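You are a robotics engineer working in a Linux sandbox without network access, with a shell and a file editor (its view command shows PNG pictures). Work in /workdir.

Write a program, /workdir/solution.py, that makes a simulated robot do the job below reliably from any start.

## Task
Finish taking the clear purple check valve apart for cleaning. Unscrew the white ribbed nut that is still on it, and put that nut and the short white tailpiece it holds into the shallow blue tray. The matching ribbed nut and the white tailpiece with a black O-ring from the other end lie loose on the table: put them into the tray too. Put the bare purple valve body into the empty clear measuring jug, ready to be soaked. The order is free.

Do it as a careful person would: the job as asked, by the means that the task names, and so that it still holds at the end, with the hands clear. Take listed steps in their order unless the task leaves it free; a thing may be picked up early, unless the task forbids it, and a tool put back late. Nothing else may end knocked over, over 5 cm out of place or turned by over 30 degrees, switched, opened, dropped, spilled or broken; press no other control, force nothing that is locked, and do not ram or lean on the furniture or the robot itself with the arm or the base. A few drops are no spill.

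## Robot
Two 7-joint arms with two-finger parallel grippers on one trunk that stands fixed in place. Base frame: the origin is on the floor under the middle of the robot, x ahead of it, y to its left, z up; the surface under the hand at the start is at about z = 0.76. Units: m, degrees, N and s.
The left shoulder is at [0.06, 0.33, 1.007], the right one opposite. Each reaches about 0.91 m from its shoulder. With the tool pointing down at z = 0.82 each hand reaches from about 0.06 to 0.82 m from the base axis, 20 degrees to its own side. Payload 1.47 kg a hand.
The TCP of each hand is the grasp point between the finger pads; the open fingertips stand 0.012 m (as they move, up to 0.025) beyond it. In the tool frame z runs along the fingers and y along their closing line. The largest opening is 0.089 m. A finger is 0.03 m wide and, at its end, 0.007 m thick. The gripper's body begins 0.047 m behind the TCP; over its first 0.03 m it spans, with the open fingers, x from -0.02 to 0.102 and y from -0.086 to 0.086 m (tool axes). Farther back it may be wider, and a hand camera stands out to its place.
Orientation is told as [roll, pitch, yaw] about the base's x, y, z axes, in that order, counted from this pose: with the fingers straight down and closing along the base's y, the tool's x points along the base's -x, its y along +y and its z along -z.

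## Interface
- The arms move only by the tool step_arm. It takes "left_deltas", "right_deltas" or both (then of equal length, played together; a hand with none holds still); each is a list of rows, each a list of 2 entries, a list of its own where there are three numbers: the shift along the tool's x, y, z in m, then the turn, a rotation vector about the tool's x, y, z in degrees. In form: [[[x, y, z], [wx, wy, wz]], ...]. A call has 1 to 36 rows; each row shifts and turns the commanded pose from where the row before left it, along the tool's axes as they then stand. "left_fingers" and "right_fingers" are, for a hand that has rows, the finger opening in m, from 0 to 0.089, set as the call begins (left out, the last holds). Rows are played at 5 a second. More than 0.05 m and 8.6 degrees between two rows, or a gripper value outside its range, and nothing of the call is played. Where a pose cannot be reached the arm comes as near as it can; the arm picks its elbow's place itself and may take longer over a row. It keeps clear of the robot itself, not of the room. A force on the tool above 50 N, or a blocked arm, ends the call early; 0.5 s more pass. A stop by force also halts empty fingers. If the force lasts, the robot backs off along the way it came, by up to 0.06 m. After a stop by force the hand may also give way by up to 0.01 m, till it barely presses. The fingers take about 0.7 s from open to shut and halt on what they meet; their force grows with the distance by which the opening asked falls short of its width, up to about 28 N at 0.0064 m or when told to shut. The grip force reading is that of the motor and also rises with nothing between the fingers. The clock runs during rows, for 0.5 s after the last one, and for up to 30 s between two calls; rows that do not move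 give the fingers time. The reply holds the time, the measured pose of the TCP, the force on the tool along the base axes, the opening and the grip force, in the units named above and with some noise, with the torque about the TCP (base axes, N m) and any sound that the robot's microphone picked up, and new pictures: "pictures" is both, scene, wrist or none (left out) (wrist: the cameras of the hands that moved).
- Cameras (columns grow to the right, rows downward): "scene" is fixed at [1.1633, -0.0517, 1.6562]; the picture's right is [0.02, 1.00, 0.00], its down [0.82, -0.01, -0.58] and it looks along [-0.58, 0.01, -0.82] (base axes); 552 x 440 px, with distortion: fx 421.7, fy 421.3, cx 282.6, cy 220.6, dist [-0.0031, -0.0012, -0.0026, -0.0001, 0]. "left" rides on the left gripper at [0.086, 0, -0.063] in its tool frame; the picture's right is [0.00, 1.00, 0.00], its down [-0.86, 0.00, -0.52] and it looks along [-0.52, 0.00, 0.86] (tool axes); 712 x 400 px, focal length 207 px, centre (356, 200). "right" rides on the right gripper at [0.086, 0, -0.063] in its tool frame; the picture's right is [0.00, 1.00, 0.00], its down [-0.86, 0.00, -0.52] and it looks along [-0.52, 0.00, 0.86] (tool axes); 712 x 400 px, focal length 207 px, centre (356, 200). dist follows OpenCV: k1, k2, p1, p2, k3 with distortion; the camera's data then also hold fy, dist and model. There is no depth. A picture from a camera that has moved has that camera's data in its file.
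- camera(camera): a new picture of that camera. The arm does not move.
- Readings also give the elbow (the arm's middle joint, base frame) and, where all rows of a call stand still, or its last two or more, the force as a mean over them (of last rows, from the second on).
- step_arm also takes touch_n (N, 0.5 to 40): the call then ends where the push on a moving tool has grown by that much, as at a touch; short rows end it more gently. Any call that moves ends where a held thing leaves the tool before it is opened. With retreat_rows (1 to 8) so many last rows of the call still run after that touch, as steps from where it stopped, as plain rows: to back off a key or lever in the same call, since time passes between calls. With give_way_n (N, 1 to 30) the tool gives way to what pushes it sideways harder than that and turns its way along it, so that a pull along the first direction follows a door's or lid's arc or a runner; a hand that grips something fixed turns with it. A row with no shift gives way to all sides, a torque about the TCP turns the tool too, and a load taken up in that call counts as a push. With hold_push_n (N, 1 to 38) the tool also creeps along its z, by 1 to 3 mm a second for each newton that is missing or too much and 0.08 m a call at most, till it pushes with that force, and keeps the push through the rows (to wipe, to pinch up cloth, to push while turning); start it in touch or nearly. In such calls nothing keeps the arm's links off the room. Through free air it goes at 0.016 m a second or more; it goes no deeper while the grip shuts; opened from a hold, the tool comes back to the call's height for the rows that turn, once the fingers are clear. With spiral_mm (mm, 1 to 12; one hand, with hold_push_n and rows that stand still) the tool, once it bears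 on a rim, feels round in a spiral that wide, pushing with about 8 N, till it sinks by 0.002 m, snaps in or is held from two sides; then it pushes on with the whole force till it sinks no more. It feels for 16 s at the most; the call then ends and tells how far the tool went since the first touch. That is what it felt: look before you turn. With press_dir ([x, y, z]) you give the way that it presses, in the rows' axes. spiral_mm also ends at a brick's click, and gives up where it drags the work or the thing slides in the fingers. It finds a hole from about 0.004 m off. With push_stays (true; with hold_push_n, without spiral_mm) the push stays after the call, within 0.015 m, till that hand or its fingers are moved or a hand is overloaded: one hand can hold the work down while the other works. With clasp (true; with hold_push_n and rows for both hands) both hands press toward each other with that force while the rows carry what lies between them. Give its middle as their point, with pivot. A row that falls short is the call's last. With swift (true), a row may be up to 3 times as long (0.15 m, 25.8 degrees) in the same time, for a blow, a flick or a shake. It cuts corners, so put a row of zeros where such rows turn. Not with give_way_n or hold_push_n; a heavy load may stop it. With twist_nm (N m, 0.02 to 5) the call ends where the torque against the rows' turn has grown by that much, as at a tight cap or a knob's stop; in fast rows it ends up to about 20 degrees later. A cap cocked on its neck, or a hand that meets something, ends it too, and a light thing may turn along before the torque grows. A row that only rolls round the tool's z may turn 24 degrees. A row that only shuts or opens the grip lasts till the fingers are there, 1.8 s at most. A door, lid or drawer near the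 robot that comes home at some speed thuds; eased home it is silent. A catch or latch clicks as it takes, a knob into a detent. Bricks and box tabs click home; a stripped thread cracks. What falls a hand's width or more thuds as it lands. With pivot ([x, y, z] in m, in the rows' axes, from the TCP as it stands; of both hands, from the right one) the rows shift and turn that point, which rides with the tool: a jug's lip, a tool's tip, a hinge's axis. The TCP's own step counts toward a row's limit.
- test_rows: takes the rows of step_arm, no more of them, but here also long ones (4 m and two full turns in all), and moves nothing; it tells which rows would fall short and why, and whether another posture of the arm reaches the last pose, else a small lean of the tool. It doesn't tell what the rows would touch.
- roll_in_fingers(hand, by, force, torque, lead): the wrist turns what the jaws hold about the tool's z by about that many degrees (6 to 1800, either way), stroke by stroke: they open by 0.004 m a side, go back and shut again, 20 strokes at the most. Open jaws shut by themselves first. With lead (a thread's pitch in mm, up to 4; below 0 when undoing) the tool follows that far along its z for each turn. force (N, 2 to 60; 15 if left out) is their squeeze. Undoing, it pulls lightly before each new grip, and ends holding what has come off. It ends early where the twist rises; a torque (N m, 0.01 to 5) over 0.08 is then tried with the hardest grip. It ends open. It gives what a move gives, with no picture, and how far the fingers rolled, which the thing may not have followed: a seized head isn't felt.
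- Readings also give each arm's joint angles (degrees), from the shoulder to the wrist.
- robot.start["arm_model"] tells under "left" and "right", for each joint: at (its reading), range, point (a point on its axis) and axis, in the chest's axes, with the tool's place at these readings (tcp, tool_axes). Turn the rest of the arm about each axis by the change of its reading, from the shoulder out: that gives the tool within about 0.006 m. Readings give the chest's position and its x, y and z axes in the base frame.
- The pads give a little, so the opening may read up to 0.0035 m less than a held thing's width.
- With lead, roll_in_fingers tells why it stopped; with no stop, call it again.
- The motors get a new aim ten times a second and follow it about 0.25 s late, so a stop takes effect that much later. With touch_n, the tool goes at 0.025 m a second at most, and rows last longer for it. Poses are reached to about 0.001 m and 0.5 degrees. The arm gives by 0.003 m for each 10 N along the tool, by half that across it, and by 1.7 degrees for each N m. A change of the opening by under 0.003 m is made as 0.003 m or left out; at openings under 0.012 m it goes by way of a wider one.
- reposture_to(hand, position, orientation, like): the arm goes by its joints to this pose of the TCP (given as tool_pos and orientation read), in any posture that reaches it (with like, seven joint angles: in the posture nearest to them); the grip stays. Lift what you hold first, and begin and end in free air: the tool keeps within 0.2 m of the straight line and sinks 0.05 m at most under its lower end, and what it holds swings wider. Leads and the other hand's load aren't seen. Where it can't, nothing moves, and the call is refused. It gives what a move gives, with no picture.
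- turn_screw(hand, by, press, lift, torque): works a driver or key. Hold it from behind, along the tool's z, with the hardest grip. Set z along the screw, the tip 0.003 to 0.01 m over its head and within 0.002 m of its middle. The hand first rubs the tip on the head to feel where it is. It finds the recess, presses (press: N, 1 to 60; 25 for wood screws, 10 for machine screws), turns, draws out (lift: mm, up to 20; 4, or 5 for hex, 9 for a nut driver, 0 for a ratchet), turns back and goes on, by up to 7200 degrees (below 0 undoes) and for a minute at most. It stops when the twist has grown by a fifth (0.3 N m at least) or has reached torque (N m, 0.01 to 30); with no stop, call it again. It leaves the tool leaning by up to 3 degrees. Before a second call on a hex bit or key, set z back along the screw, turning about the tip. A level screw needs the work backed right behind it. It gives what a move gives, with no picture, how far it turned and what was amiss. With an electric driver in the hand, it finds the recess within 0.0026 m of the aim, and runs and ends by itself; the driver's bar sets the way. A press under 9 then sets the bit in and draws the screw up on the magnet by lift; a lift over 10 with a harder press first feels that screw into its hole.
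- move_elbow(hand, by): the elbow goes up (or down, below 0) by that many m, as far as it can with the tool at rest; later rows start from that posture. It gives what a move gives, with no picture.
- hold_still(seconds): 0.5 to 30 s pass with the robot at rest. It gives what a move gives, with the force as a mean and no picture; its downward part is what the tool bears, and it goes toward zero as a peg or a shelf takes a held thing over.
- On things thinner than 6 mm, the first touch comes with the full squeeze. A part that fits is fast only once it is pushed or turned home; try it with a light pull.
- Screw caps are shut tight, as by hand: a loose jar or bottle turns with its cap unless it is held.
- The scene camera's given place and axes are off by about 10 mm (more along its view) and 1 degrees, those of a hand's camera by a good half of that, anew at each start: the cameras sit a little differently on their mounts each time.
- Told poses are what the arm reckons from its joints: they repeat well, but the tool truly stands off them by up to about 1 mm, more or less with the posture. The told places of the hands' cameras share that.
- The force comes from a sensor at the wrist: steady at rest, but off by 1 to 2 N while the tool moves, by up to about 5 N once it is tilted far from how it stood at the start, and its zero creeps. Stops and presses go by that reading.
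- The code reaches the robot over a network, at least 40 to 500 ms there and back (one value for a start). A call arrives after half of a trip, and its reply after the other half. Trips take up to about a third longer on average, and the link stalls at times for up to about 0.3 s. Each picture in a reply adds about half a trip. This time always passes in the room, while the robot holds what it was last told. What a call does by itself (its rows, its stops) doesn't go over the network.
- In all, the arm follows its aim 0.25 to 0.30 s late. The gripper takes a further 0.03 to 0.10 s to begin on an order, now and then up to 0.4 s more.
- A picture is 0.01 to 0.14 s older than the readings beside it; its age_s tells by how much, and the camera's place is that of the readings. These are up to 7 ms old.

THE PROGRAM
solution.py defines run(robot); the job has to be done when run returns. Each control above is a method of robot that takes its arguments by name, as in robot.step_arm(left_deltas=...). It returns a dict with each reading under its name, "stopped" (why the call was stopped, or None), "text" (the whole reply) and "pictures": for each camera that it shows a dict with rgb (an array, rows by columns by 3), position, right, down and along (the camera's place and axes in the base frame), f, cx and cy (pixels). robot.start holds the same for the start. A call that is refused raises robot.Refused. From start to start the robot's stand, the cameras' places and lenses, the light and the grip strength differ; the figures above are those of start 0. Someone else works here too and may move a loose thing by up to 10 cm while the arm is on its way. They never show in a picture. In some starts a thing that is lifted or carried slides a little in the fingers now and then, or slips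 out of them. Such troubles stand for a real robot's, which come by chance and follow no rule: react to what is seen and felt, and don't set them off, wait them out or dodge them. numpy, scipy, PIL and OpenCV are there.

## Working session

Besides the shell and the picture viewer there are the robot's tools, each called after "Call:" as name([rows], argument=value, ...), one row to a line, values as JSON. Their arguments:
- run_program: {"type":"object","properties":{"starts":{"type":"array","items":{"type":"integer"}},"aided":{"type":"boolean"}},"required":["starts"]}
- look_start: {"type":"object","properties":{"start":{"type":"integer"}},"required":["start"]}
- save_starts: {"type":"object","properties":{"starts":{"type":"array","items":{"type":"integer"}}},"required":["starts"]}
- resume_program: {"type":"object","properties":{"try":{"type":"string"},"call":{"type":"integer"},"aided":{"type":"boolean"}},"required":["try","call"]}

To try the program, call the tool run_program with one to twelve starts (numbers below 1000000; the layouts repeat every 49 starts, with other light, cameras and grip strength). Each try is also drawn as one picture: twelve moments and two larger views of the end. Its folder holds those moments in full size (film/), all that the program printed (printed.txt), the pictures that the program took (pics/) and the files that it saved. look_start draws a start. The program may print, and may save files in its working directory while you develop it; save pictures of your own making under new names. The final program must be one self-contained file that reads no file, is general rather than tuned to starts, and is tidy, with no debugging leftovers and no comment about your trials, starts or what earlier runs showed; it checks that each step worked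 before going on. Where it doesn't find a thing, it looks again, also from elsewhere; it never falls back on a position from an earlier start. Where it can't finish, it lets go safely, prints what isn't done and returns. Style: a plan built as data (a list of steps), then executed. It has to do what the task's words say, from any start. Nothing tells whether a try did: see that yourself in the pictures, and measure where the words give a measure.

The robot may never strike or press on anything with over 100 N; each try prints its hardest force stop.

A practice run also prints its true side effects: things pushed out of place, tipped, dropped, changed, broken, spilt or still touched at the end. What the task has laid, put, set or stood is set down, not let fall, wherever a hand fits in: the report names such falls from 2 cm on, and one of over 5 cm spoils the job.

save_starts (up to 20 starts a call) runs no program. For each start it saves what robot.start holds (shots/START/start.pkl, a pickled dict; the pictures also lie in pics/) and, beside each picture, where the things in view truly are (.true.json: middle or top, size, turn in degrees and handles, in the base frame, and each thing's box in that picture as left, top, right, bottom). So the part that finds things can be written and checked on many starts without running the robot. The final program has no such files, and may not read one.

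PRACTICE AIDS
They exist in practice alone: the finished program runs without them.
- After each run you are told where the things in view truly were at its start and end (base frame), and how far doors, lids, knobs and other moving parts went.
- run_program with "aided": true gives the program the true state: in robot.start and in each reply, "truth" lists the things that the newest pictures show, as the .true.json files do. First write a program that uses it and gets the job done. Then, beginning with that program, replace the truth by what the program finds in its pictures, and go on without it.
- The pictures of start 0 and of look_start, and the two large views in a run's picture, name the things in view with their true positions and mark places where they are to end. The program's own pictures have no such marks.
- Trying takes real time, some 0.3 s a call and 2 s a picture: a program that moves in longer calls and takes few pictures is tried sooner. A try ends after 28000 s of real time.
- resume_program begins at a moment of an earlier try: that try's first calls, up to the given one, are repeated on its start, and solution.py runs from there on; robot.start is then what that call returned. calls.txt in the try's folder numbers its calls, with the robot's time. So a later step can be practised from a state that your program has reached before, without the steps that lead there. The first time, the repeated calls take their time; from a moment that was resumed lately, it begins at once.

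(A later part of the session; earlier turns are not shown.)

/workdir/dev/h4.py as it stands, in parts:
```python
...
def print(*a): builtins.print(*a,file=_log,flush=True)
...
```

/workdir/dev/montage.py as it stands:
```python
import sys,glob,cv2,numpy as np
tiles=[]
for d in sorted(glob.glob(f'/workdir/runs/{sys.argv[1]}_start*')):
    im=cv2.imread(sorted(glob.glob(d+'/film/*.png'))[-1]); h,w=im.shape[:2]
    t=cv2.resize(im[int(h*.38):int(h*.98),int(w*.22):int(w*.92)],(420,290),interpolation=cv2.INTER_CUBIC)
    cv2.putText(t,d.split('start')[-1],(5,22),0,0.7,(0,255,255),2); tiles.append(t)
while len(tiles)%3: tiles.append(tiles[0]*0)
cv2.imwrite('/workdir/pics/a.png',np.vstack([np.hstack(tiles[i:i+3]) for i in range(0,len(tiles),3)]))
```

Call:
run_program(starts=[2112,2113,2114,2115,2116,2117,2118,2119,2120,2121,2122,2123])

```text
start 2112: the program ran to its end; ended at 346 s after 176 calls; force stops 0; side effects: none; picture: runs/047_start2112/film.png
truly, at the start (base frame, m): clear check valve middle [0.674, 0.05, 0.791], turned -24.0 degrees; outlet tailpiece middle [0.641, -0.023, 0.791], turned 156.0 degrees; blue parts tray middle [0.59, -0.15, 0.77], turned -90.0 degrees; inlet tailpiece middle [0.5, 0.05, 0.776], turned -90.0 degrees; parts tray top [0.59, -0.15, 0.764], turned -90.0 degrees; inlet union nut middle [0.47, -0.05, 0.774], turned -90.0 degrees; measuring jug middle [0.915, 0.0, 0.832], turned 0.0 degrees; inlet o-ring middle [0.5, 0.05, 0.791], turned -90.0 degrees; outlet union nut middle [0.649, -0.006, 0.791], turned -24.0 degrees
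truly, at the end (base frame, m): clear check valve middle [0.893, 0.004, 0.827], turned 36.0 degrees; outlet tailpiece middle [0.658, -0.14, 0.78], turned 89.0 degrees; blue parts tray middle [0.629, -0.194, 0.77], turned -90.0 degrees; inlet tailpiece middle [0.597, -0.252, 0.78], turned -93.0 degrees; parts tray top [0.629, -0.194, 0.764], turned -90.0 degrees; inlet union nut middle [0.651, -0.226, 0.778], turned -104.0 degrees; measuring jug middle [0.911, 0.004, 0.832], turned 1.0 degrees
truly, parts that move: desk sign back leaf turns from -20 (shut) to 0 (open) degrees: 0 at the start, 0 to 0 on the way, 0 at the end; white ball valve handle turns from 90 (shut) to 0 (open) degrees: 0 at the start, 0 to 0 on the way, 0 at the end; valve flap turns from 0 (shut) to 50 (open) degrees: -0 at the start, -0 to -0 on the way, -0 at the end
Trouble on the way to "the left camera is calibrated": the views of the tray do not agree
Done.

start 2113: the program ran to its end; ended at 317 s after 163 calls; force stops 0; side effects: none; picture: runs/047_start2113/film.png
truly, at the start (base frame, m): clear check valve middle [0.674, 0.1, 0.791], turned -24.0 degrees; outlet tailpiece middle [0.641, 0.027, 0.791], turned 156.0 degrees; blue parts tray middle [0.59, -0.1, 0.77], turned -90.0 degrees; inlet tailpiece middle [0.5, 0.1, 0.776], turned -90.0 degrees; parts tray top [0.59, -0.1, 0.764], turned -90.0 degrees; inlet union nut middle [0.47, 0.0, 0.774], turned -90.0 degrees; measuring jug middle [0.915, 0.05, 0.832], turned 0.0 degrees; inlet o-ring middle [0.5, 0.1, 0.791], turned -90.0 degrees
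truly, at the end (base frame, m): clear check valve middle [0.899, 0.048, 0.827], turned 52.0 degrees; outlet tailpiece middle [0.617, -0.047, 0.78], turned 112.0 degrees; blue parts tray middle [0.59, -0.1, 0.77], turned -90.0 degrees; inlet tailpiece middle [0.558, -0.158, 0.78], turned -90.0 degrees; parts tray top [0.59, -0.1, 0.764], turned -90.0 degrees; inlet union nut middle [0.613, -0.131, 0.778], turned -104.0 degrees; measuring jug middle [0.914, 0.05, 0.832], turned 0.0 degrees; grey tailpiece middle [0.61, -0.54, 0.82], turned 90.0 degrees
truly, parts that move: desk sign back leaf turns from -20 (shut) to 0 (open) degrees: 0 at the start, 0 to 0 on the way, 0 at the end; valve flap turns from 0 (shut) to 50 (open) degrees: -0 at the start, -0 to -0 on the way, -0 at the end
Done.

start 2114: the program ran to its end; ended at 299 s after 162 calls; force stops 0; side effects: none; picture: runs/047_start2114/film.png
truly, at the start (base frame, m): clear check valve middle [0.624, 0.05, 0.791], turned -24.0 degrees; outlet tailpiece middle [0.591, -0.023, 0.791], turned 156.0 degrees; blue parts tray middle [0.54, -0.15, 0.77], turned -90.0 degrees; inlet tailpiece middle [0.45, 0.05, 0.776], turned -90.0 degrees; parts tray top [0.54, -0.15, 0.764], turned -90.0 degrees; inlet union nut middle [0.42, -0.05, 0.774], turned -90.0 degrees; measuring jug middle [0.865, 0.0, 0.832], turned 0.0 degrees
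truly, at the end (base frame, m): clear check valve middle [0.85, -0.002, 0.827], turned 42.0 degrees; outlet tailpiece middle [0.568, -0.097, 0.78], turned 111.0 degrees; blue parts tray middle [0.54, -0.15, 0.77], turned -90.0 degrees; inlet tailpiece middle [0.507, -0.209, 0.78], turned -95.0 degrees; parts tray top [0.54, -0.15, 0.764], turned -90.0 degrees; inlet union nut middle [0.562, -0.183, 0.778], turned -116.0 degrees; measuring jug middle [0.864, -0.001, 0.832], turned 0.0 degrees; inlet o-ring middle [0.507, -0.209, 0.795], turned -95.0 degrees; grey tailpiece middle [0.56, -0.59, 0.82], turned 90.0 degrees; grey union nut middle [0.56, -0.59, 0.801], turned -90.0 degrees; grey pipe union middle [0.56, -0.59, 0.782], turned -90.0 degrees
truly, parts that move: desk sign back leaf turns from -20 (shut) to 0 (open) degrees: 0 at the start, 0 to 0 on the way, 0 at the end; valve flap turns from 0 (shut) to 50 (open) degrees: -0 at the start, -0 to -0 on the way, -0 at the end
Done.

start 2115: the program ran to its end; ended at 307 s after 164 calls; force stops 0; side effects: none; picture: runs/047_start2115/film.png
truly, at the start (base frame, m): clear check valve middle [0.624, 0.15, 0.791], turned -24.0 degrees; outlet tailpiece middle [0.591, 0.077, 0.791], turned 156.0 degrees; blue parts tray middle [0.54, -0.05, 0.77], turned -90.0 degrees; inlet tailpiece middle [0.45, 0.15, 0.776], turned -90.0 degrees; parts tray top [0.54, -0.05, 0.764], turned -90.0 degrees; inlet union nut middle [0.42, 0.05, 0.774], turned -90.0 degrees; measuring jug middle [0.865, 0.1, 0.832], turned 0.0 degrees; inlet o-ring middle [0.45, 0.15, 0.791], turned -90.0 degrees
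truly, at the end (base frame, m): clear check valve middle [0.847, 0.099, 0.827], turned 53.0 degrees; outlet tailpiece middle [0.57, 0.004, 0.78], turned 97.0 degrees; blue parts tray middle [0.541, -0.05, 0.77], turned -90.0 degrees; inlet tailpiece middle [0.508, -0.108, 0.78], turned -90.0 degrees; parts tray top [0.541, -0.05, 0.764], turned -90.0 degrees; inlet union nut middle [0.563, -0.081, 0.778], turned -116.0 degrees; measuring jug middle [0.865, 0.1, 0.832], turned 0.0 degrees; grey tailpiece middle [0.56, -0.49, 0.82], turned 90.0 degrees; grey union nut middle [0.56, -0.49, 0.801], turned -90.0 degrees; grey pipe union middle [0.56, -0.49, 0.782], turned -90.0 degrees
truly, parts that move: desk sign back leaf turns from -20 (shut) to 0 (open) degrees: 0 at the start, 0 to 0 on the way, 0 at the end; valve flap turns from 0 (shut) to 50 (open) degrees: -0 at the start, -0 to -0 on the way, -0 at the end
Done.

start 2116: the program ran to its end; ended at 325 s after 161 calls; force stops 0; side effects: none; picture: runs/047_start2116/film.png
truly, at the start (base frame, m): clear check valve middle [0.624, 0.1, 0.791], turned -24.0 degrees; outlet tailpiece middle [0.591, 0.027, 0.791], turned 156.0 degrees; blue parts tray middle [0.54, -0.1, 0.77], turned -90.0 degrees; inlet tailpiece middle [0.45, 0.1, 0.776], turned -90.0 degrees; parts tray top [0.54, -0.1, 0.764], turned -90.0 degrees; inlet union nut middle [0.42, 0.0, 0.774], turned -90.0 degrees; measuring jug middle [0.865, 0.05, 0.832], turned 0.0 degrees; inlet o-ring middle [0.45, 0.1, 0.791], turned -90.0 degrees; outlet union nut middle [0.599, 0.044, 0.791], turned -24.0 degrees
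truly, at the end (base frame, m): clear check valve middle [0.851, 0.049, 0.827], turned 48.0 degrees; outlet tailpiece middle [0.569, -0.047, 0.78], turned 116.0 degrees; blue parts tray middle [0.54, -0.1, 0.77], turned -90.0 degrees; inlet tailpiece middle [0.507, -0.158, 0.78], turned -92.0 degrees; parts tray top [0.54, -0.1, 0.764], turned -90.0 degrees; inlet union nut middle [0.562, -0.132, 0.778], turned -116.0 degrees; measuring jug middle [0.865, 0.05, 0.832], turned 0.0 degrees; grey tailpiece middle [0.56, -0.54, 0.82], turned 90.0 degrees; grey union nut middle [0.56, -0.54, 0.801], turned -90.0 degrees; grey pipe union middle [0.56, -0.54, 0.782], turned -90.0 degrees; inlet o-ring middle [0.507, -0.158, 0.795], turned -92.0 degrees
truly, parts that move: desk sign back leaf turns from -20 (shut) to 0 (open) degrees: 0 at the start, 0 to 0 on the way, 0 at the end; valve flap turns from 0 (shut) to 50 (open) degrees: -0 at the start, -0 to -0 on the way, -0 at the end
Done.

start 2117: the program ran to its end; ended at 335 s after 164 calls; force stops 0; side effects: none; picture: runs/047_start2117/film.png
truly, at the start (base frame, m): clear check valve middle [0.674, 0.05, 0.791], turned -24.0 degrees; outlet tailpiece middle [0.641, -0.023, 0.791], turned 156.0 degrees; blue parts tray middle [0.59, -0.15, 0.77], turned -90.0 degrees; inlet tailpiece middle [0.5, 0.05, 0.776], turned -90.0 degrees; parts tray top [0.59, -0.15, 0.764], turned -90.0 degrees; inlet union nut middle [0.47, -0.05, 0.774], turned -90.0 degrees; measuring jug middle [0.915, 0.0, 0.832], turned 0.0 degrees; inlet o-ring middle [0.5, 0.05, 0.791], turned -90.0 degrees
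truly, at the end (base frame, m): clear check valve middle [0.898, 0.0, 0.827], turned 36.0 degrees; outlet tailpiece middle [0.619, -0.094, 0.78], turned 31.0 degrees; blue parts tray middle [0.591, -0.15, 0.77], turned -90.0 degrees; inlet tailpiece middle [0.558, -0.208, 0.78], turned -92.0 degrees; parts tray top [0.591, -0.15, 0.764], turned -90.0 degrees; inlet union nut middle [0.614, -0.181, 0.778], turned -104.0 degrees; measuring jug middle [0.913, 0.001, 0.832], turned 0.0 degrees; inlet o-ring middle [0.558, -0.208, 0.795], turned -92.0 degrees
truly, parts that move: desk sign back leaf turns from -20 (shut) to 0 (open) degrees: 0 at the start, 0 to 0 on the way, 0 at the end; valve flap turns from 0 (shut) to 50 (open) degrees: -0 at the start, -0 to -0 on the way, -0 at the end
Done.

start 2118: the program ran to its end; ended at 353 s after 163 calls; force stops 0; side effects: none; picture: runs/047_start2118/film.png
truly, at the start (base frame, m): clear check valve middle [0.674, 0.1, 0.791], turned -24.0 degrees; outlet tailpiece middle [0.641, 0.027, 0.791], turned 156.0 degrees; blue parts tray middle [0.59, -0.1, 0.77], turned -90.0 degrees; inlet tailpiece middle [0.5, 0.1, 0.776], turned -90.0 degrees; parts tray top [0.59, -0.1, 0.764], turned -90.0 degrees; inlet union nut middle [0.47, 0.0, 0.774], turned -90.0 degrees; measuring jug middle [0.915, 0.05, 0.832], turned 0.0 degrees; inlet o-ring middle [0.5, 0.1, 0.791], turned -90.0 degrees
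truly, at the end (base frame, m): clear check valve middle [0.899, 0.048, 0.827], turned 51.0 degrees; outlet tailpiece middle [0.618, -0.046, 0.78], turned 99.0 degrees; blue parts tray middle [0.59, -0.1, 0.77], turned -90.0 degrees; inlet tailpiece middle [0.557, -0.157, 0.78], turned -90.0 degrees; parts tray top [0.59, -0.1, 0.764], turned -90.0 degrees; inlet union nut middle [0.613, -0.132, 0.778], turned -114.0 degrees; measuring jug middle [0.913, 0.05, 0.832], turned 1.0 degrees; grey tailpiece middle [0.61, -0.54, 0.82], turned 90.0 degrees
truly, parts that move: desk sign back leaf turns from -20 (shut) to 0 (open) degrees: 0 at the start, 0 to 0 on the way, 0 at the end; valve flap turns from 0 (shut) to 50 (open) degrees: -0 at the start, -0 to -0 on the way, -0 at the end
Done.

start 2119: the program ran to its end; ended at 305 s after 162 calls; force stops 0; side effects: none; picture: runs/047_start2119/film.png
truly, at the start (base frame, m): clear check valve middle [0.624, 0.05, 0.791], turned -24.0 degrees; outlet tailpiece middle [0.591, -0.023, 0.791], turned 156.0 degrees; blue parts tray middle [0.54, -0.15, 0.77], turned -90.0 degrees; inlet tailpiece middle [0.45, 0.05, 0.776], turned -90.0 degrees; parts tray top [0.54, -0.15, 0.764], turned -90.0 degrees; inlet union nut middle [0.42, -0.05, 0.774], turned -90.0 degrees; measuring jug middle [0.865, 0.0, 0.832], turned 0.0 degrees; inlet o-ring middle [0.45, 0.05, 0.791], turned -90.0 degrees
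truly, at the end (base frame, m): clear check valve middle [0.851, -0.003, 0.827], turned 38.0 degrees; outlet tailpiece middle [0.569, -0.096, 0.78], turned 108.0 degrees; blue parts tray middle [0.54, -0.15, 0.77], turned -90.0 degrees; inlet tailpiece middle [0.507, -0.207, 0.78], turned -89.0 degrees; parts tray top [0.54, -0.15, 0.764], turned -90.0 degrees; inlet union nut middle [0.563, -0.183, 0.778], turned -116.0 degrees; measuring jug middle [0.865, 0.0, 0.832], turned 0.0 degrees; inlet o-ring middle [0.507, -0.207, 0.795], turned -89.0 degrees; grey tailpiece middle [0.56, -0.59, 0.82], turned 90.0 degrees; grey union nut middle [0.56, -0.59, 0.801], turned -90.0 degrees; grey pipe union middle [0.56, -0.59, 0.782], turned -90.0 degrees
truly, parts that move: desk sign back leaf turns from -20 (shut) to 0 (open) degrees: 0 at the start, 0 to 0 on the way, 0 at the end; valve flap turns from 0 (shut) to 50 (open) degrees: -0 at the start, -0 to -0 on the way, -0 at the end
Done.

start 2120: the program ran to its end; ended at 324 s after 175 calls; force stops 0; side effects: none; picture: runs/047_start2120/film.png
truly, at the start (base frame, m): clear check valve middle [0.624, 0.15, 0.791], turned -24.0 degrees; outlet tailpiece middle [0.591, 0.077, 0.791], turned 156.0 degrees; blue parts tray middle [0.54, -0.05, 0.77], turned -90.0 degrees; inlet tailpiece middle [0.45, 0.15, 0.776], turned -90.0 degrees; parts tray top [0.54, -0.05, 0.764], turned -90.0 degrees; inlet union nut middle [0.42, 0.05, 0.774], turned -90.0 degrees; measuring jug middle [0.865, 0.1, 0.832], turned 0.0 degrees; inlet o-ring middle [0.45, 0.15, 0.791], turned -90.0 degrees
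truly, at the end (base frame, m): clear check valve middle [0.847, 0.099, 0.827], turned 40.0 degrees; outlet tailpiece middle [0.581, -0.064, 0.78], turned 64.0 degrees; blue parts tray middle [0.554, -0.118, 0.77], turned -90.0 degrees; inlet tailpiece middle [0.522, -0.174, 0.78], turned -93.0 degrees; parts tray top [0.554, -0.118, 0.764], turned -90.0 degrees; inlet union nut middle [0.578, -0.149, 0.778], turned -117.0 degrees; measuring jug middle [0.865, 0.1, 0.832], turned 0.0 degrees; grey tailpiece middle [0.56, -0.49, 0.82], turned 90.0 degrees; grey union nut middle [0.56, -0.49, 0.801], turned -90.0 degrees; grey pipe union middle [0.56, -0.49, 0.782], turned -90.0 degrees; inlet o-ring middle [0.522, -0.174, 0.795], turned -93.0 degrees
truly, parts that move: desk sign back leaf turns from -20 (shut) to 0 (open) degrees: 0 at the start, 0 to 0 on the way, 0 at the end; tester bleed button slides from 0 (shut) to 4 (open) mm: -0 at the start, -0 to -0 on the way, -0 at the end; white ball valve handle turns from 90 (shut) to 0 (open) degrees: 0 at the start, 0 to 0 on the way, 0 at the end; valve flap turns from 0 (shut) to 50 (open) degrees: -0 at the start, -0 to -0 on the way, -0 at the end
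Trouble on the way to "the left camera is calibrated": the views of the tray do not agree
Done.

start 2121: the program ran to its end; ended at 309 s after 163 calls; force stops 0; side effects: none; picture: runs/047_start2121/film.png
truly, at the start (base frame, m): clear check valve middle [0.624, 0.1, 0.791], turned -24.0 degrees; outlet tailpiece middle [0.591, 0.027, 0.791], turned 156.0 degrees; blue parts tray middle [0.54, -0.1, 0.77], turned -90.0 degrees; inlet tailpiece middle [0.45, 0.1, 0.776], turned -90.0 degrees; parts tray top [0.54, -0.1, 0.764], turned -90.0 degrees; inlet union nut middle [0.42, 0.0, 0.774], turned -90.0 degrees; measuring jug middle [0.865, 0.05, 0.832], turned 0.0 degrees; inlet o-ring middle [0.45, 0.1, 0.791], turned -90.0 degrees
truly, at the end (base frame, m): clear check valve middle [0.85, 0.049, 0.827], turned 49.0 degrees; outlet tailpiece middle [0.569, -0.048, 0.78], turned 85.0 degrees; blue parts tray middle [0.54, -0.1, 0.77], turned -90.0 degrees; inlet tailpiece middle [0.508, -0.158, 0.78], turned -92.0 degrees; parts tray top [0.54, -0.1, 0.764], turned -90.0 degrees; inlet union nut middle [0.563, -0.133, 0.778], turned -116.0 degrees; measuring jug middle [0.865, 0.05, 0.832], turned 0.0 degrees; grey tailpiece middle [0.56, -0.54, 0.82], turned 90.0 degrees; grey union nut middle [0.56, -0.54, 0.801], turned -90.0 degrees; grey pipe union middle [0.56, -0.54, 0.782], turned -90.0 degrees; inlet o-ring middle [0.508, -0.158, 0.795], turned -92.0 degrees
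truly, parts that move: desk sign back leaf turns from -20 (shut) to 0 (open) degrees: 0 at the start, 0 to 0 on the way, 0 at the end; valve flap turns from 0 (shut) to 50 (open) degrees: -0 at the start, -0 to -0 on the way, -0 at the end
Done.

start 2122: the program ran to its end; ended at 330 s after 163 calls; force stops 0; side effects: none; picture: runs/047_start2122/film.png
truly, at the start (base frame, m): clear check valve middle [0.674, 0.05, 0.791], turned -24.0 degrees; outlet tailpiece middle [0.641, -0.023, 0.791], turned 156.0 degrees; blue parts tray middle [0.59, -0.15, 0.77], turned -90.0 degrees; inlet tailpiece middle [0.5, 0.05, 0.776], turned -90.0 degrees; parts tray top [0.59, -0.15, 0.764], turned -90.0 degrees; inlet union nut middle [0.47, -0.05, 0.774], turned -90.0 degrees; measuring jug middle [0.915, 0.0, 0.832], turned 0.0 degrees; inlet o-ring middle [0.5, 0.05, 0.791], turned -90.0 degrees
truly, at the end (base frame, m): clear check valve middle [0.903, 0.001, 0.827], turned 50.0 degrees; outlet tailpiece middle [0.62, -0.097, 0.78], turned 91.0 degrees; blue parts tray middle [0.59, -0.15, 0.77], turned -90.0 degrees; inlet tailpiece middle [0.557, -0.207, 0.78], turned -92.0 degrees; parts tray top [0.59, -0.15, 0.764], turned -90.0 degrees; inlet union nut middle [0.615, -0.183, 0.778], turned -99.0 degrees; measuring jug middle [0.914, 0.002, 0.832], turned 2.0 degrees; inlet o-ring middle [0.557, -0.207, 0.795], turned -92.0 degrees
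truly, parts that move: desk sign back leaf turns from -20 (shut) to 0 (open) degrees: 0 at the start, 0 to 0 on the way, 0 at the end; valve flap turns from 0 (shut) to 50 (open) degrees: -0 at the start, -0 to -0 on the way, -0 at the end
Done.

start 2123: the program ran to its end; ended at 334 s after 176 calls; force stops 0; side effects: none; picture: runs/047_start2123/film.png
truly, at the start (base frame, m): clear check valve middle [0.674, 0.1, 0.791], turned -24.0 degrees; outlet tailpiece middle [0.641, 0.027, 0.791], turned 156.0 degrees; blue parts tray middle [0.59, -0.1, 0.77], turned -90.0 degrees; inlet tailpiece middle [0.5, 0.1, 0.776], turned -90.0 degrees; parts tray top [0.59, -0.1, 0.764], turned -90.0 degrees; inlet union nut middle [0.47, 0.0, 0.774], turned -90.0 degrees; measuring jug middle [0.915, 0.05, 0.832], turned 0.0 degrees; inlet o-ring middle [0.5, 0.1, 0.791], turned -90.0 degrees
truly, at the end (base frame, m): clear check valve middle [0.896, 0.051, 0.827], turned 40.0 degrees; outlet tailpiece middle [0.586, -0.109, 0.78], turned 90.0 degrees; blue parts tray middle [0.559, -0.163, 0.77], turned -90.0 degrees; inlet tailpiece middle [0.526, -0.222, 0.78], turned -92.0 degrees; parts tray top [0.559, -0.163, 0.764], turned -90.0 degrees; inlet union nut middle [0.58, -0.196, 0.778], turned -103.0 degrees; measuring jug middle [0.913, 0.05, 0.832], turned 0.0 degrees; inlet o-ring middle [0.526, -0.222, 0.795], turned -92.0 degrees; grey tailpiece middle [0.61, -0.54, 0.82], turned 90.0 degrees
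truly, parts that move: desk sign back leaf turns from -20 (shut) to 0 (open) degrees: 0 at the start, 0 to 0 on the way, 0 at the end; white ball valve handle turns from 90 (shut) to 0 (open) degrees: 0 at the start, 0 to 0 on the way, 0 at the end; valve flap turns from 0 (shut) to 50 (open) degrees: -0 at the start, -0 to -0 on the way, -0 at the end
Trouble on the way to "the left camera is calibrated": the views of the tray do not agree
Done.
```

```bash
cd /workdir; cp solution.py dev/v2_12of12.py; python3 dev/montage.py 047; python3 - <<'E'
import cv2,glob,numpy as np
rows=[]
for s in (2112,2120,2123):
    f=sorted(glob.glob(f'/workdir/runs/047_start{s}/film/*.png'))[:2]; print(f)
    rows.append(np.vstack([cv2.resize(cv2.imread(x),(400,320)) for x in f]))
cv2.imwrite('/workdir/pics/b.png',np.hstack(rows))
E
md5sum solution.py
```

```text
['/workdir/runs/047_start2112/film/00_0s.png', '/workdir/runs/047_start2112/film/01_19s.png']
['/workdir/runs/047_start2120/film/00_0s.png', '/workdir/runs/047_start2120/film/01_18s.png']
['/workdir/runs/047_start2123/film/00_0s.png', '/workdir/runs/047_start2123/film/01_19s.png']
f96f60551353e48f500d425e57ae0074  solution.py
```

View /workdir/pics/a.png

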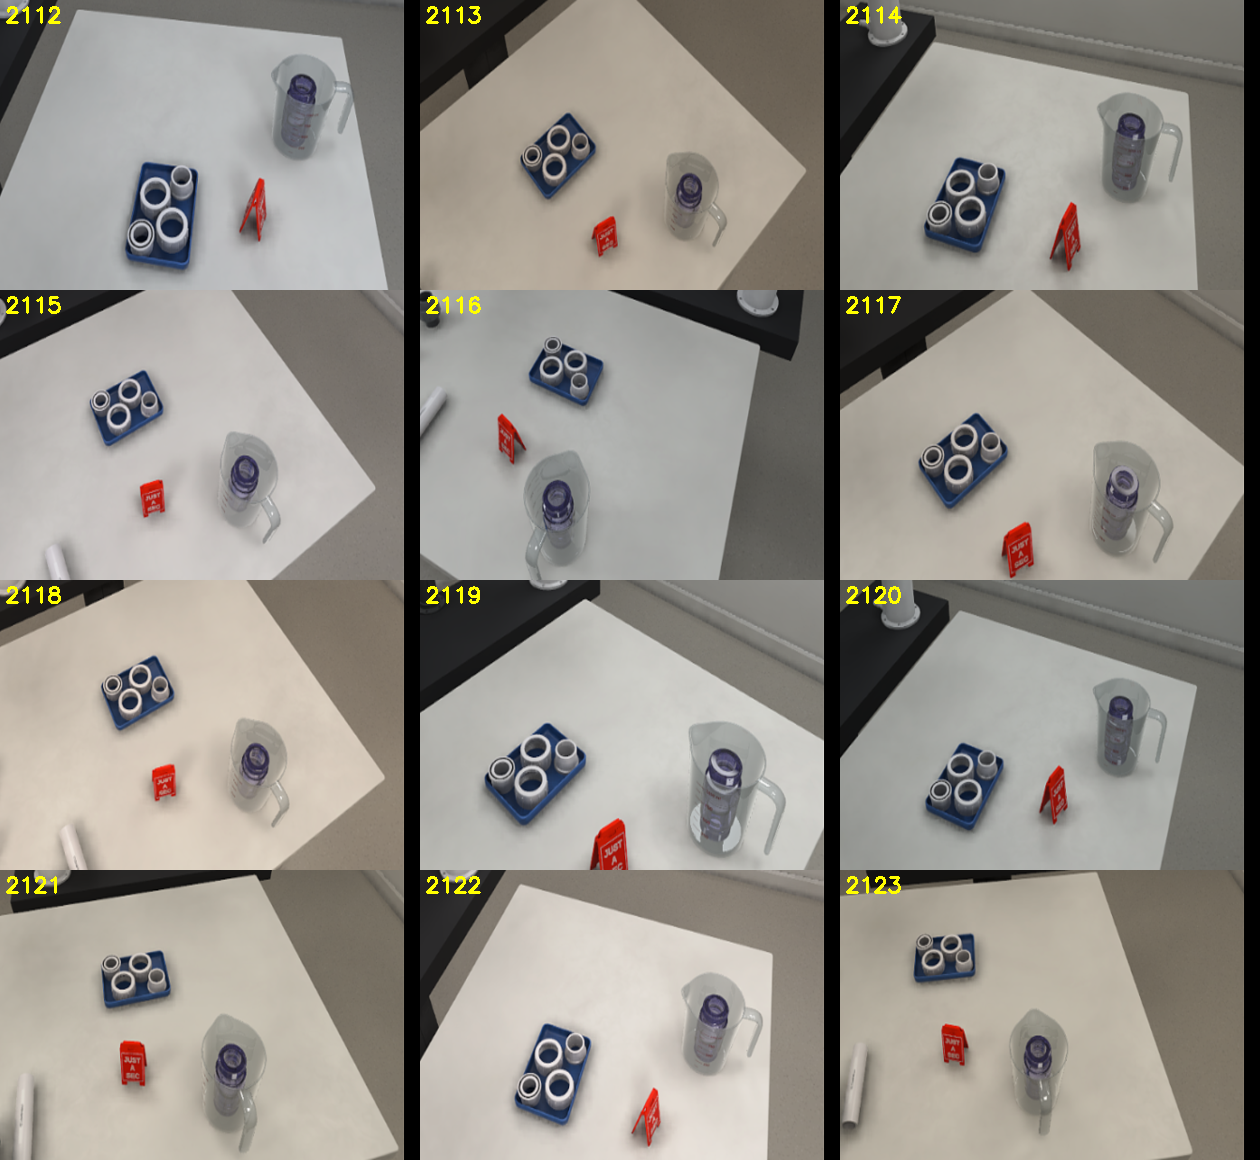

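View /workdir/pics/b.png

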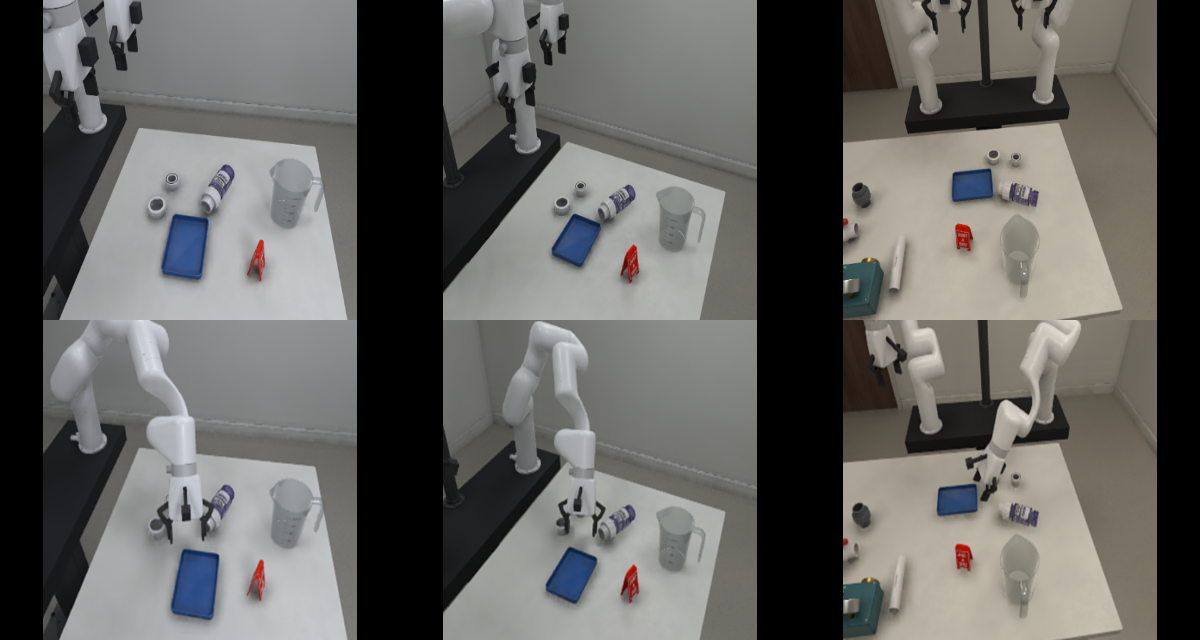

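Call:
run_program(starts=[31007,48211,77350,120044,256893,390118,512346,688882,745519,903275])

```text
start 31007: the program ran to its end; ended at 327 s after 163 calls; force stops 0; side effects: none; picture: runs/048_start31007/film.png
truly, at the start (base frame, m): clear check valve middle [0.624, 0.1, 0.791], turned -24.0 degrees; outlet tailpiece middle [0.591, 0.027, 0.791], turned 156.0 degrees; blue parts tray middle [0.54, -0.1, 0.77], turned -90.0 degrees; inlet tailpiece middle [0.45, 0.1, 0.776], turned -90.0 degrees; parts tray top [0.54, -0.1, 0.764], turned -90.0 degrees; inlet union nut middle [0.42, 0.0, 0.774], turned -90.0 degrees; measuring jug middle [0.865, 0.05, 0.832], turned 0.0 degrees; inlet o-ring middle [0.45, 0.1, 0.791], turned -90.0 degrees
truly, at the end (base frame, m): clear check valve middle [0.852, 0.049, 0.827], turned 46.0 degrees; outlet tailpiece middle [0.568, -0.046, 0.78], turned 87.0 degrees; blue parts tray middle [0.54, -0.1, 0.77], turned -90.0 degrees; inlet tailpiece middle [0.508, -0.157, 0.78], turned -92.0 degrees; parts tray top [0.54, -0.1, 0.764], turned -90.0 degrees; inlet union nut middle [0.562, -0.129, 0.778], turned -116.0 degrees; measuring jug middle [0.865, 0.05, 0.832], turned 0.0 degrees; grey tailpiece middle [0.56, -0.54, 0.82], turned 90.0 degrees; grey union nut middle [0.56, -0.54, 0.801], turned -90.0 degrees; grey pipe union middle [0.56, -0.54, 0.782], turned -90.0 degrees; inlet o-ring middle [0.508, -0.157, 0.795], turned -92.0 degrees
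truly, parts that move: desk sign back leaf turns from -20 (shut) to 0 (open) degrees: 0 at the start, 0 to 0 on the way, 0 at the end; valve flap turns from 0 (shut) to 50 (open) degrees: -0 at the start, -0 to -0 on the way, -0 at the end
Done.

start 48211: the program ran to its end; ended at 310 s after 161 calls; force stops 0; side effects: none; picture: runs/048_start48211/film.png
truly, at the start (base frame, m): clear check valve middle [0.624, 0.1, 0.791], turned -24.0 degrees; outlet tailpiece middle [0.591, 0.027, 0.791], turned 156.0 degrees; blue parts tray middle [0.54, -0.1, 0.77], turned -90.0 degrees; inlet tailpiece middle [0.45, 0.1, 0.776], turned -90.0 degrees; parts tray top [0.54, -0.1, 0.764], turned -90.0 degrees; inlet union nut middle [0.42, 0.0, 0.774], turned -90.0 degrees; measuring jug middle [0.865, 0.05, 0.832], turned 0.0 degrees; inlet o-ring middle [0.45, 0.1, 0.791], turned -90.0 degrees; outlet union nut middle [0.599, 0.044, 0.791], turned -24.0 degrees
truly, at the end (base frame, m): clear check valve middle [0.852, 0.046, 0.827], turned 48.0 degrees; outlet tailpiece middle [0.569, -0.047, 0.78], turned 115.0 degrees; blue parts tray middle [0.54, -0.1, 0.77], turned -90.0 degrees; inlet tailpiece middle [0.508, -0.158, 0.78], turned -92.0 degrees; parts tray top [0.54, -0.1, 0.764], turned -90.0 degrees; inlet union nut middle [0.561, -0.131, 0.778], turned -116.0 degrees; measuring jug middle [0.865, 0.05, 0.832], turned 0.0 degrees; grey tailpiece middle [0.56, -0.54, 0.82], turned 90.0 degrees; grey union nut middle [0.56, -0.54, 0.801], turned -90.0 degrees; grey pipe union middle [0.56, -0.54, 0.782], turned -90.0 degrees; inlet o-ring middle [0.508, -0.158, 0.795], turned -92.0 degrees
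truly, parts that move: desk sign back leaf turns from -20 (shut) to 0 (open) degrees: 0 at the start, 0 to 0 on the way, 0 at the end; valve flap turns from 0 (shut) to 50 (open) degrees: -0 at the start, -0 to -0 on the way, -0 at the end
Done.

start 77350: the program ran to its end; ended at 335 s after 162 calls; force stops 0; side effects: none; picture: runs/048_start77350/film.png
truly, at the start (base frame, m): clear check valve middle [0.624, 0.05, 0.791], turned -24.0 degrees; outlet tailpiece middle [0.591, -0.023, 0.791], turned 156.0 degrees; blue parts tray middle [0.54, -0.15, 0.77], turned -90.0 degrees; inlet tailpiece middle [0.45, 0.05, 0.776], turned -90.0 degrees; parts tray top [0.54, -0.15, 0.764], turned -90.0 degrees; inlet union nut middle [0.42, -0.05, 0.774], turned -90.0 degrees; measuring jug middle [0.865, 0.0, 0.832], turned 0.0 degrees; inlet o-ring middle [0.45, 0.05, 0.791], turned -90.0 degrees
truly, at the end (base frame, m): clear check valve middle [0.852, -0.002, 0.827], turned 37.0 degrees; outlet tailpiece middle [0.569, -0.097, 0.78], turned 108.0 degrees; blue parts tray middle [0.54, -0.15, 0.77], turned -90.0 degrees; inlet tailpiece middle [0.508, -0.206, 0.78], turned -89.0 degrees; parts tray top [0.54, -0.15, 0.764], turned -90.0 degrees; inlet union nut middle [0.563, -0.182, 0.778], turned -117.0 degrees; measuring jug middle [0.865, 0.0, 0.832], turned 0.0 degrees; inlet o-ring middle [0.508, -0.206, 0.795], turned -89.0 degrees; grey tailpiece middle [0.56, -0.59, 0.82], turned 90.0 degrees; grey union nut middle [0.56, -0.59, 0.801], turned -90.0 degrees; grey pipe union middle [0.56, -0.59, 0.782], turned -90.0 degrees
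truly, parts that move: desk sign back leaf turns from -20 (shut) to 0 (open) degrees: 0 at the start, 0 to 0 on the way, 0 at the end; valve flap turns from 0 (shut) to 50 (open) degrees: -0 at the start, -0 to -0 on the way, -0 at the end
Done.

start 120044: the program ran to its end; ended at 328 s after 163 calls; force stops 0; side effects: none; picture: runs/048_start120044/film.png
truly, at the start (base frame, m): clear check valve middle [0.624, 0.1, 0.791], turned -24.0 degrees; outlet tailpiece middle [0.591, 0.027, 0.791], turned 156.0 degrees; blue parts tray middle [0.54, -0.1, 0.77], turned -90.0 degrees; inlet tailpiece middle [0.45, 0.1, 0.776], turned -90.0 degrees; parts tray top [0.54, -0.1, 0.764], turned -90.0 degrees; inlet union nut middle [0.42, 0.0, 0.774], turned -90.0 degrees; measuring jug middle [0.865, 0.05, 0.832], turned 0.0 degrees; inlet o-ring middle [0.45, 0.1, 0.791], turned -90.0 degrees
truly, at the end (base frame, m): clear check valve middle [0.85, 0.051, 0.827], turned 51.0 degrees; outlet tailpiece middle [0.569, -0.047, 0.78], turned 83.0 degrees; blue parts tray middle [0.54, -0.1, 0.77], turned -90.0 degrees; inlet tailpiece middle [0.508, -0.157, 0.78], turned -91.0 degrees; parts tray top [0.54, -0.1, 0.764], turned -90.0 degrees; inlet union nut middle [0.564, -0.132, 0.778], turned -116.0 degrees; measuring jug middle [0.865, 0.05, 0.832], turned 0.0 degrees; grey tailpiece middle [0.56, -0.54, 0.82], turned 90.0 degrees; grey union nut middle [0.56, -0.54, 0.801], turned -90.0 degrees; grey pipe union middle [0.56, -0.54, 0.782], turned -90.0 degrees; inlet o-ring middle [0.508, -0.157, 0.795], turned -91.0 degrees
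truly, parts that move: desk sign back leaf turns from -20 (shut) to 0 (open) degrees: 0 at the start, 0 to 0 on the way, 0 at the end; valve flap turns from 0 (shut) to 50 (open) degrees: -0 at the start, -0 to -0 on the way, -0 at the end
Done.

start 256893: the program ran to its end; ended at 328 s after 161 calls; force stops 0; side effects: none; picture: runs/048_start256893/film.png
truly, at the start (base frame, m): clear check valve middle [0.624, 0.15, 0.791], turned -24.0 degrees; outlet tailpiece middle [0.591, 0.077, 0.791], turned 156.0 degrees; blue parts tray middle [0.54, -0.05, 0.77], turned -90.0 degrees; inlet tailpiece middle [0.45, 0.15, 0.776], turned -90.0 degrees; parts tray top [0.54, -0.05, 0.764], turned -90.0 degrees; inlet union nut middle [0.42, 0.05, 0.774], turned -90.0 degrees; measuring jug middle [0.865, 0.1, 0.832], turned 0.0 degrees; inlet o-ring middle [0.45, 0.15, 0.791], turned -90.0 degrees
truly, at the end (base frame, m): clear check valve middle [0.848, 0.099, 0.827], turned 47.0 degrees; outlet tailpiece middle [0.568, 0.003, 0.78], turned 99.0 degrees; blue parts tray middle [0.54, -0.05, 0.77], turned -90.0 degrees; inlet tailpiece middle [0.508, -0.108, 0.78], turned -90.0 degrees; parts tray top [0.54, -0.05, 0.764], turned -90.0 degrees; inlet union nut middle [0.563, -0.082, 0.778], turned -116.0 degrees; measuring jug middle [0.865, 0.1, 0.832], turned 0.0 degrees; grey tailpiece middle [0.56, -0.49, 0.82], turned 90.0 degrees; grey union nut middle [0.56, -0.49, 0.801], turned -90.0 degrees; grey pipe union middle [0.56, -0.49, 0.782], turned -90.0 degrees
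truly, parts that move: desk sign back leaf turns from -20 (shut) to 0 (open) degrees: 0 at the start, 0 to 0 on the way, 0 at the end; valve flap turns from 0 (shut) to 50 (open) degrees: -0 at the start, -0 to -0 on the way, -0 at the end
Done.

start 390118: the program ran to its end; ended at 351 s after 162 calls; force stops 0; side effects: none; picture: runs/048_start390118/film.png
truly, at the start (base frame, m): clear check valve middle [0.624, 0.15, 0.791], turned -24.0 degrees; outlet tailpiece middle [0.591, 0.077, 0.791], turned 156.0 degrees; blue parts tray middle [0.54, -0.05, 0.77], turned -90.0 degrees; inlet tailpiece middle [0.45, 0.15, 0.776], turned -90.0 degrees; parts tray top [0.54, -0.05, 0.764], turned -90.0 degrees; inlet union nut middle [0.42, 0.05, 0.774], turned -90.0 degrees; measuring jug middle [0.865, 0.1, 0.832], turned 0.0 degrees; inlet o-ring middle [0.45, 0.15, 0.791], turned -90.0 degrees
truly, at the end (base frame, m): clear check valve middle [0.847, 0.098, 0.827], turned 53.0 degrees; outlet tailpiece middle [0.569, 0.005, 0.78], turned 98.0 degrees; blue parts tray middle [0.54, -0.05, 0.77], turned -90.0 degrees; inlet tailpiece middle [0.508, -0.107, 0.78], turned -90.0 degrees; parts tray top [0.54, -0.05, 0.764], turned -90.0 degrees; inlet union nut middle [0.563, -0.082, 0.778], turned -116.0 degrees; measuring jug middle [0.865, 0.1, 0.832], turned 0.0 degrees; grey tailpiece middle [0.56, -0.49, 0.82], turned 90.0 degrees; grey union nut middle [0.56, -0.49, 0.801], turned -90.0 degrees; grey pipe union middle [0.56, -0.49, 0.782], turned -90.0 degrees
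truly, parts that move: desk sign back leaf turns from -20 (shut) to 0 (open) degrees: 0 at the start, 0 to 0 on the way, 0 at the end; valve flap turns from 0 (shut) to 50 (open) degrees: -0 at the start, -0 to -0 on the way, -0 at the end
Done.

start 512346: the program ran to its end; ended at 330 s after 163 calls; force stops 0; side effects: none; picture: runs/048_start512346/film.png
truly, at the start (base frame, m): clear check valve middle [0.624, 0.05, 0.791], turned -24.0 degrees; outlet tailpiece middle [0.591, -0.023, 0.791], turned 156.0 degrees; blue parts tray middle [0.54, -0.15, 0.77], turned -90.0 degrees; inlet tailpiece middle [0.45, 0.05, 0.776], turned -90.0 degrees; parts tray top [0.54, -0.15, 0.764], turned -90.0 degrees; inlet union nut middle [0.42, -0.05, 0.774], turned -90.0 degrees; measuring jug middle [0.865, 0.0, 0.832], turned 0.0 degrees; inlet o-ring middle [0.45, 0.05, 0.791], turned -90.0 degrees
truly, at the end (base frame, m): clear check valve middle [0.851, -0.003, 0.827], turned 39.0 degrees; outlet tailpiece middle [0.569, -0.096, 0.78], turned 108.0 degrees; blue parts tray middle [0.54, -0.15, 0.77], turned -90.0 degrees; inlet tailpiece middle [0.508, -0.207, 0.78], turned -89.0 degrees; parts tray top [0.54, -0.15, 0.764], turned -90.0 degrees; inlet union nut middle [0.563, -0.182, 0.778], turned -102.0 degrees; measuring jug middle [0.865, 0.0, 0.832], turned 0.0 degrees; inlet o-ring middle [0.508, -0.207, 0.795], turned -89.0 degrees; grey tailpiece middle [0.56, -0.59, 0.82], turned 90.0 degrees; grey union nut middle [0.56, -0.59, 0.801], turned -90.0 degrees; grey pipe union middle [0.56, -0.59, 0.782], turned -90.0 degrees
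truly, parts that move: desk sign back leaf turns from -20 (shut) to 0 (open) degrees: 0 at the start, 0 to 0 on the way, 0 at the end; valve flap turns from 0 (shut) to 50 (open) degrees: -0 at the start, -0 to -0 on the way, -0 at the end
Done.

start 688882: the program ran to its end; ended at 328 s after 163 calls; force stops 0; side effects: none; picture: runs/048_start688882/film.png
truly, at the start (base frame, m): clear check valve middle [0.624, 0.15, 0.791], turned -24.0 degrees; outlet tailpiece middle [0.591, 0.077, 0.791], turned 156.0 degrees; blue parts tray middle [0.54, -0.05, 0.77], turned -90.0 degrees; inlet tailpiece middle [0.45, 0.15, 0.776], turned -90.0 degrees; parts tray top [0.54, -0.05, 0.764], turned -90.0 degrees; inlet union nut middle [0.42, 0.05, 0.774], turned -90.0 degrees; measuring jug middle [0.865, 0.1, 0.832], turned 0.0 degrees; inlet o-ring middle [0.45, 0.15, 0.791], turned -90.0 degrees
truly, at the end (base frame, m): clear check valve middle [0.848, 0.101, 0.827], turned 54.0 degrees; outlet tailpiece middle [0.568, 0.005, 0.78], turned 99.0 degrees; blue parts tray middle [0.541, -0.05, 0.77], turned -90.0 degrees; inlet tailpiece middle [0.505, -0.105, 0.78], turned -50.0 degrees; parts tray top [0.541, -0.05, 0.764], turned -90.0 degrees; inlet union nut middle [0.562, -0.083, 0.778], turned -116.0 degrees; measuring jug middle [0.865, 0.1, 0.832], turned 0.0 degrees; grey tailpiece middle [0.56, -0.49, 0.82], turned 90.0 degrees; grey union nut middle [0.56, -0.49, 0.801], turned -90.0 degrees; grey pipe union middle [0.56, -0.49, 0.782], turned -90.0 degrees
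truly, parts that move: desk sign back leaf turns from -20 (shut) to 0 (open) degrees: 0 at the start, 0 to 0 on the way, 0 at the end; valve flap turns from 0 (shut) to 50 (open) degrees: -0 at the start, -0 to -0 on the way, -0 at the end
Done.

start 745519: the program ran to its end; ended at 299 s after 161 calls; force stops 0; side effects: none; picture: runs/048_start745519/film.png
truly, at the start (base frame, m): clear check valve middle [0.624, 0.1, 0.791], turned -24.0 degrees; outlet tailpiece middle [0.591, 0.027, 0.791], turned 156.0 degrees; blue parts tray middle [0.54, -0.1, 0.77], turned -90.0 degrees; inlet tailpiece middle [0.45, 0.1, 0.776], turned -90.0 degrees; parts tray top [0.54, -0.1, 0.764], turned -90.0 degrees; inlet union nut middle [0.42, 0.0, 0.774], turned -90.0 degrees; measuring jug middle [0.865, 0.05, 0.832], turned 0.0 degrees; inlet o-ring middle [0.45, 0.1, 0.791], turned -90.0 degrees
truly, at the end (base frame, m): clear check valve middle [0.852, 0.049, 0.827], turned 48.0 degrees; outlet tailpiece middle [0.568, -0.049, 0.78], turned 116.0 degrees; blue parts tray middle [0.54, -0.1, 0.77], turned -90.0 degrees; inlet tailpiece middle [0.507, -0.157, 0.78], turned -92.0 degrees; parts tray top [0.54, -0.1, 0.764], turned -90.0 degrees; inlet union nut middle [0.562, -0.13, 0.778], turned -116.0 degrees; measuring jug middle [0.865, 0.05, 0.832], turned 0.0 degrees; grey tailpiece middle [0.56, -0.54, 0.82], turned 90.0 degrees; grey union nut middle [0.56, -0.54, 0.801], turned -90.0 degrees; grey pipe union middle [0.56, -0.54, 0.782], turned -90.0 degrees; inlet o-ring middle [0.507, -0.157, 0.795], turned -92.0 degrees
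truly, parts that move: desk sign back leaf turns from -20 (shut) to 0 (open) degrees: 0 at the start, 0 to 0 on the way, 0 at the end; valve flap turns from 0 (shut) to 50 (open) degrees: -0 at the start, -0 to -0 on the way, -0 at the end
Done.

start 903275: the program ran to its end; ended at 345 s after 163 calls; force stops 0; side effects: none; picture: runs/048_start903275/film.png
truly, at the start (base frame, m): clear check valve middle [0.624, 0.1, 0.791], turned -24.0 degrees; outlet tailpiece middle [0.591, 0.027, 0.791], turned 156.0 degrees; blue parts tray middle [0.54, -0.1, 0.77], turned -90.0 degrees; inlet tailpiece middle [0.45, 0.1, 0.776], turned -90.0 degrees; parts tray top [0.54, -0.1, 0.764], turned -90.0 degrees; inlet union nut middle [0.42, 0.0, 0.774], turned -90.0 degrees; measuring jug middle [0.865, 0.05, 0.832], turned 0.0 degrees; inlet o-ring middle [0.45, 0.1, 0.791], turned -90.0 degrees
truly, at the end (base frame, m): clear check valve middle [0.853, 0.049, 0.827], turned 50.0 degrees; outlet tailpiece middle [0.57, -0.048, 0.78], turned 114.0 degrees; blue parts tray middle [0.54, -0.1, 0.77], turned -90.0 degrees; inlet tailpiece middle [0.508, -0.158, 0.78], turned -92.0 degrees; parts tray top [0.54, -0.1, 0.764], turned -90.0 degrees; inlet union nut middle [0.563, -0.133, 0.778], turned -117.0 degrees; measuring jug middle [0.865, 0.05, 0.832], turned 0.0 degrees; grey tailpiece middle [0.56, -0.54, 0.82], turned 90.0 degrees; grey union nut middle [0.56, -0.54, 0.801], turned -90.0 degrees; grey pipe union middle [0.56, -0.54, 0.782], turned -90.0 degrees; inlet o-ring middle [0.508, -0.158, 0.795], turned -92.0 degrees
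truly, parts that move: desk sign back leaf turns from -20 (shut) to 0 (open) degrees: 0 at the start, 0 to 0 on the way, 0 at the end; valve flap turns from 0 (shut) to 50 (open) degrees: -0 at the start, -0 to -0 on the way, -0 at the end
Done.
```

```bash
cd /workdir && md5sum solution.py && python3 dev/montage.py 048 && ls -la pics/a.png
```

```text
f96f60551353e48f500d425e57ae0074  solution.py
-rw-r--r-- 1 agent agent 1182153 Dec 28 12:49 pics/a.png
```

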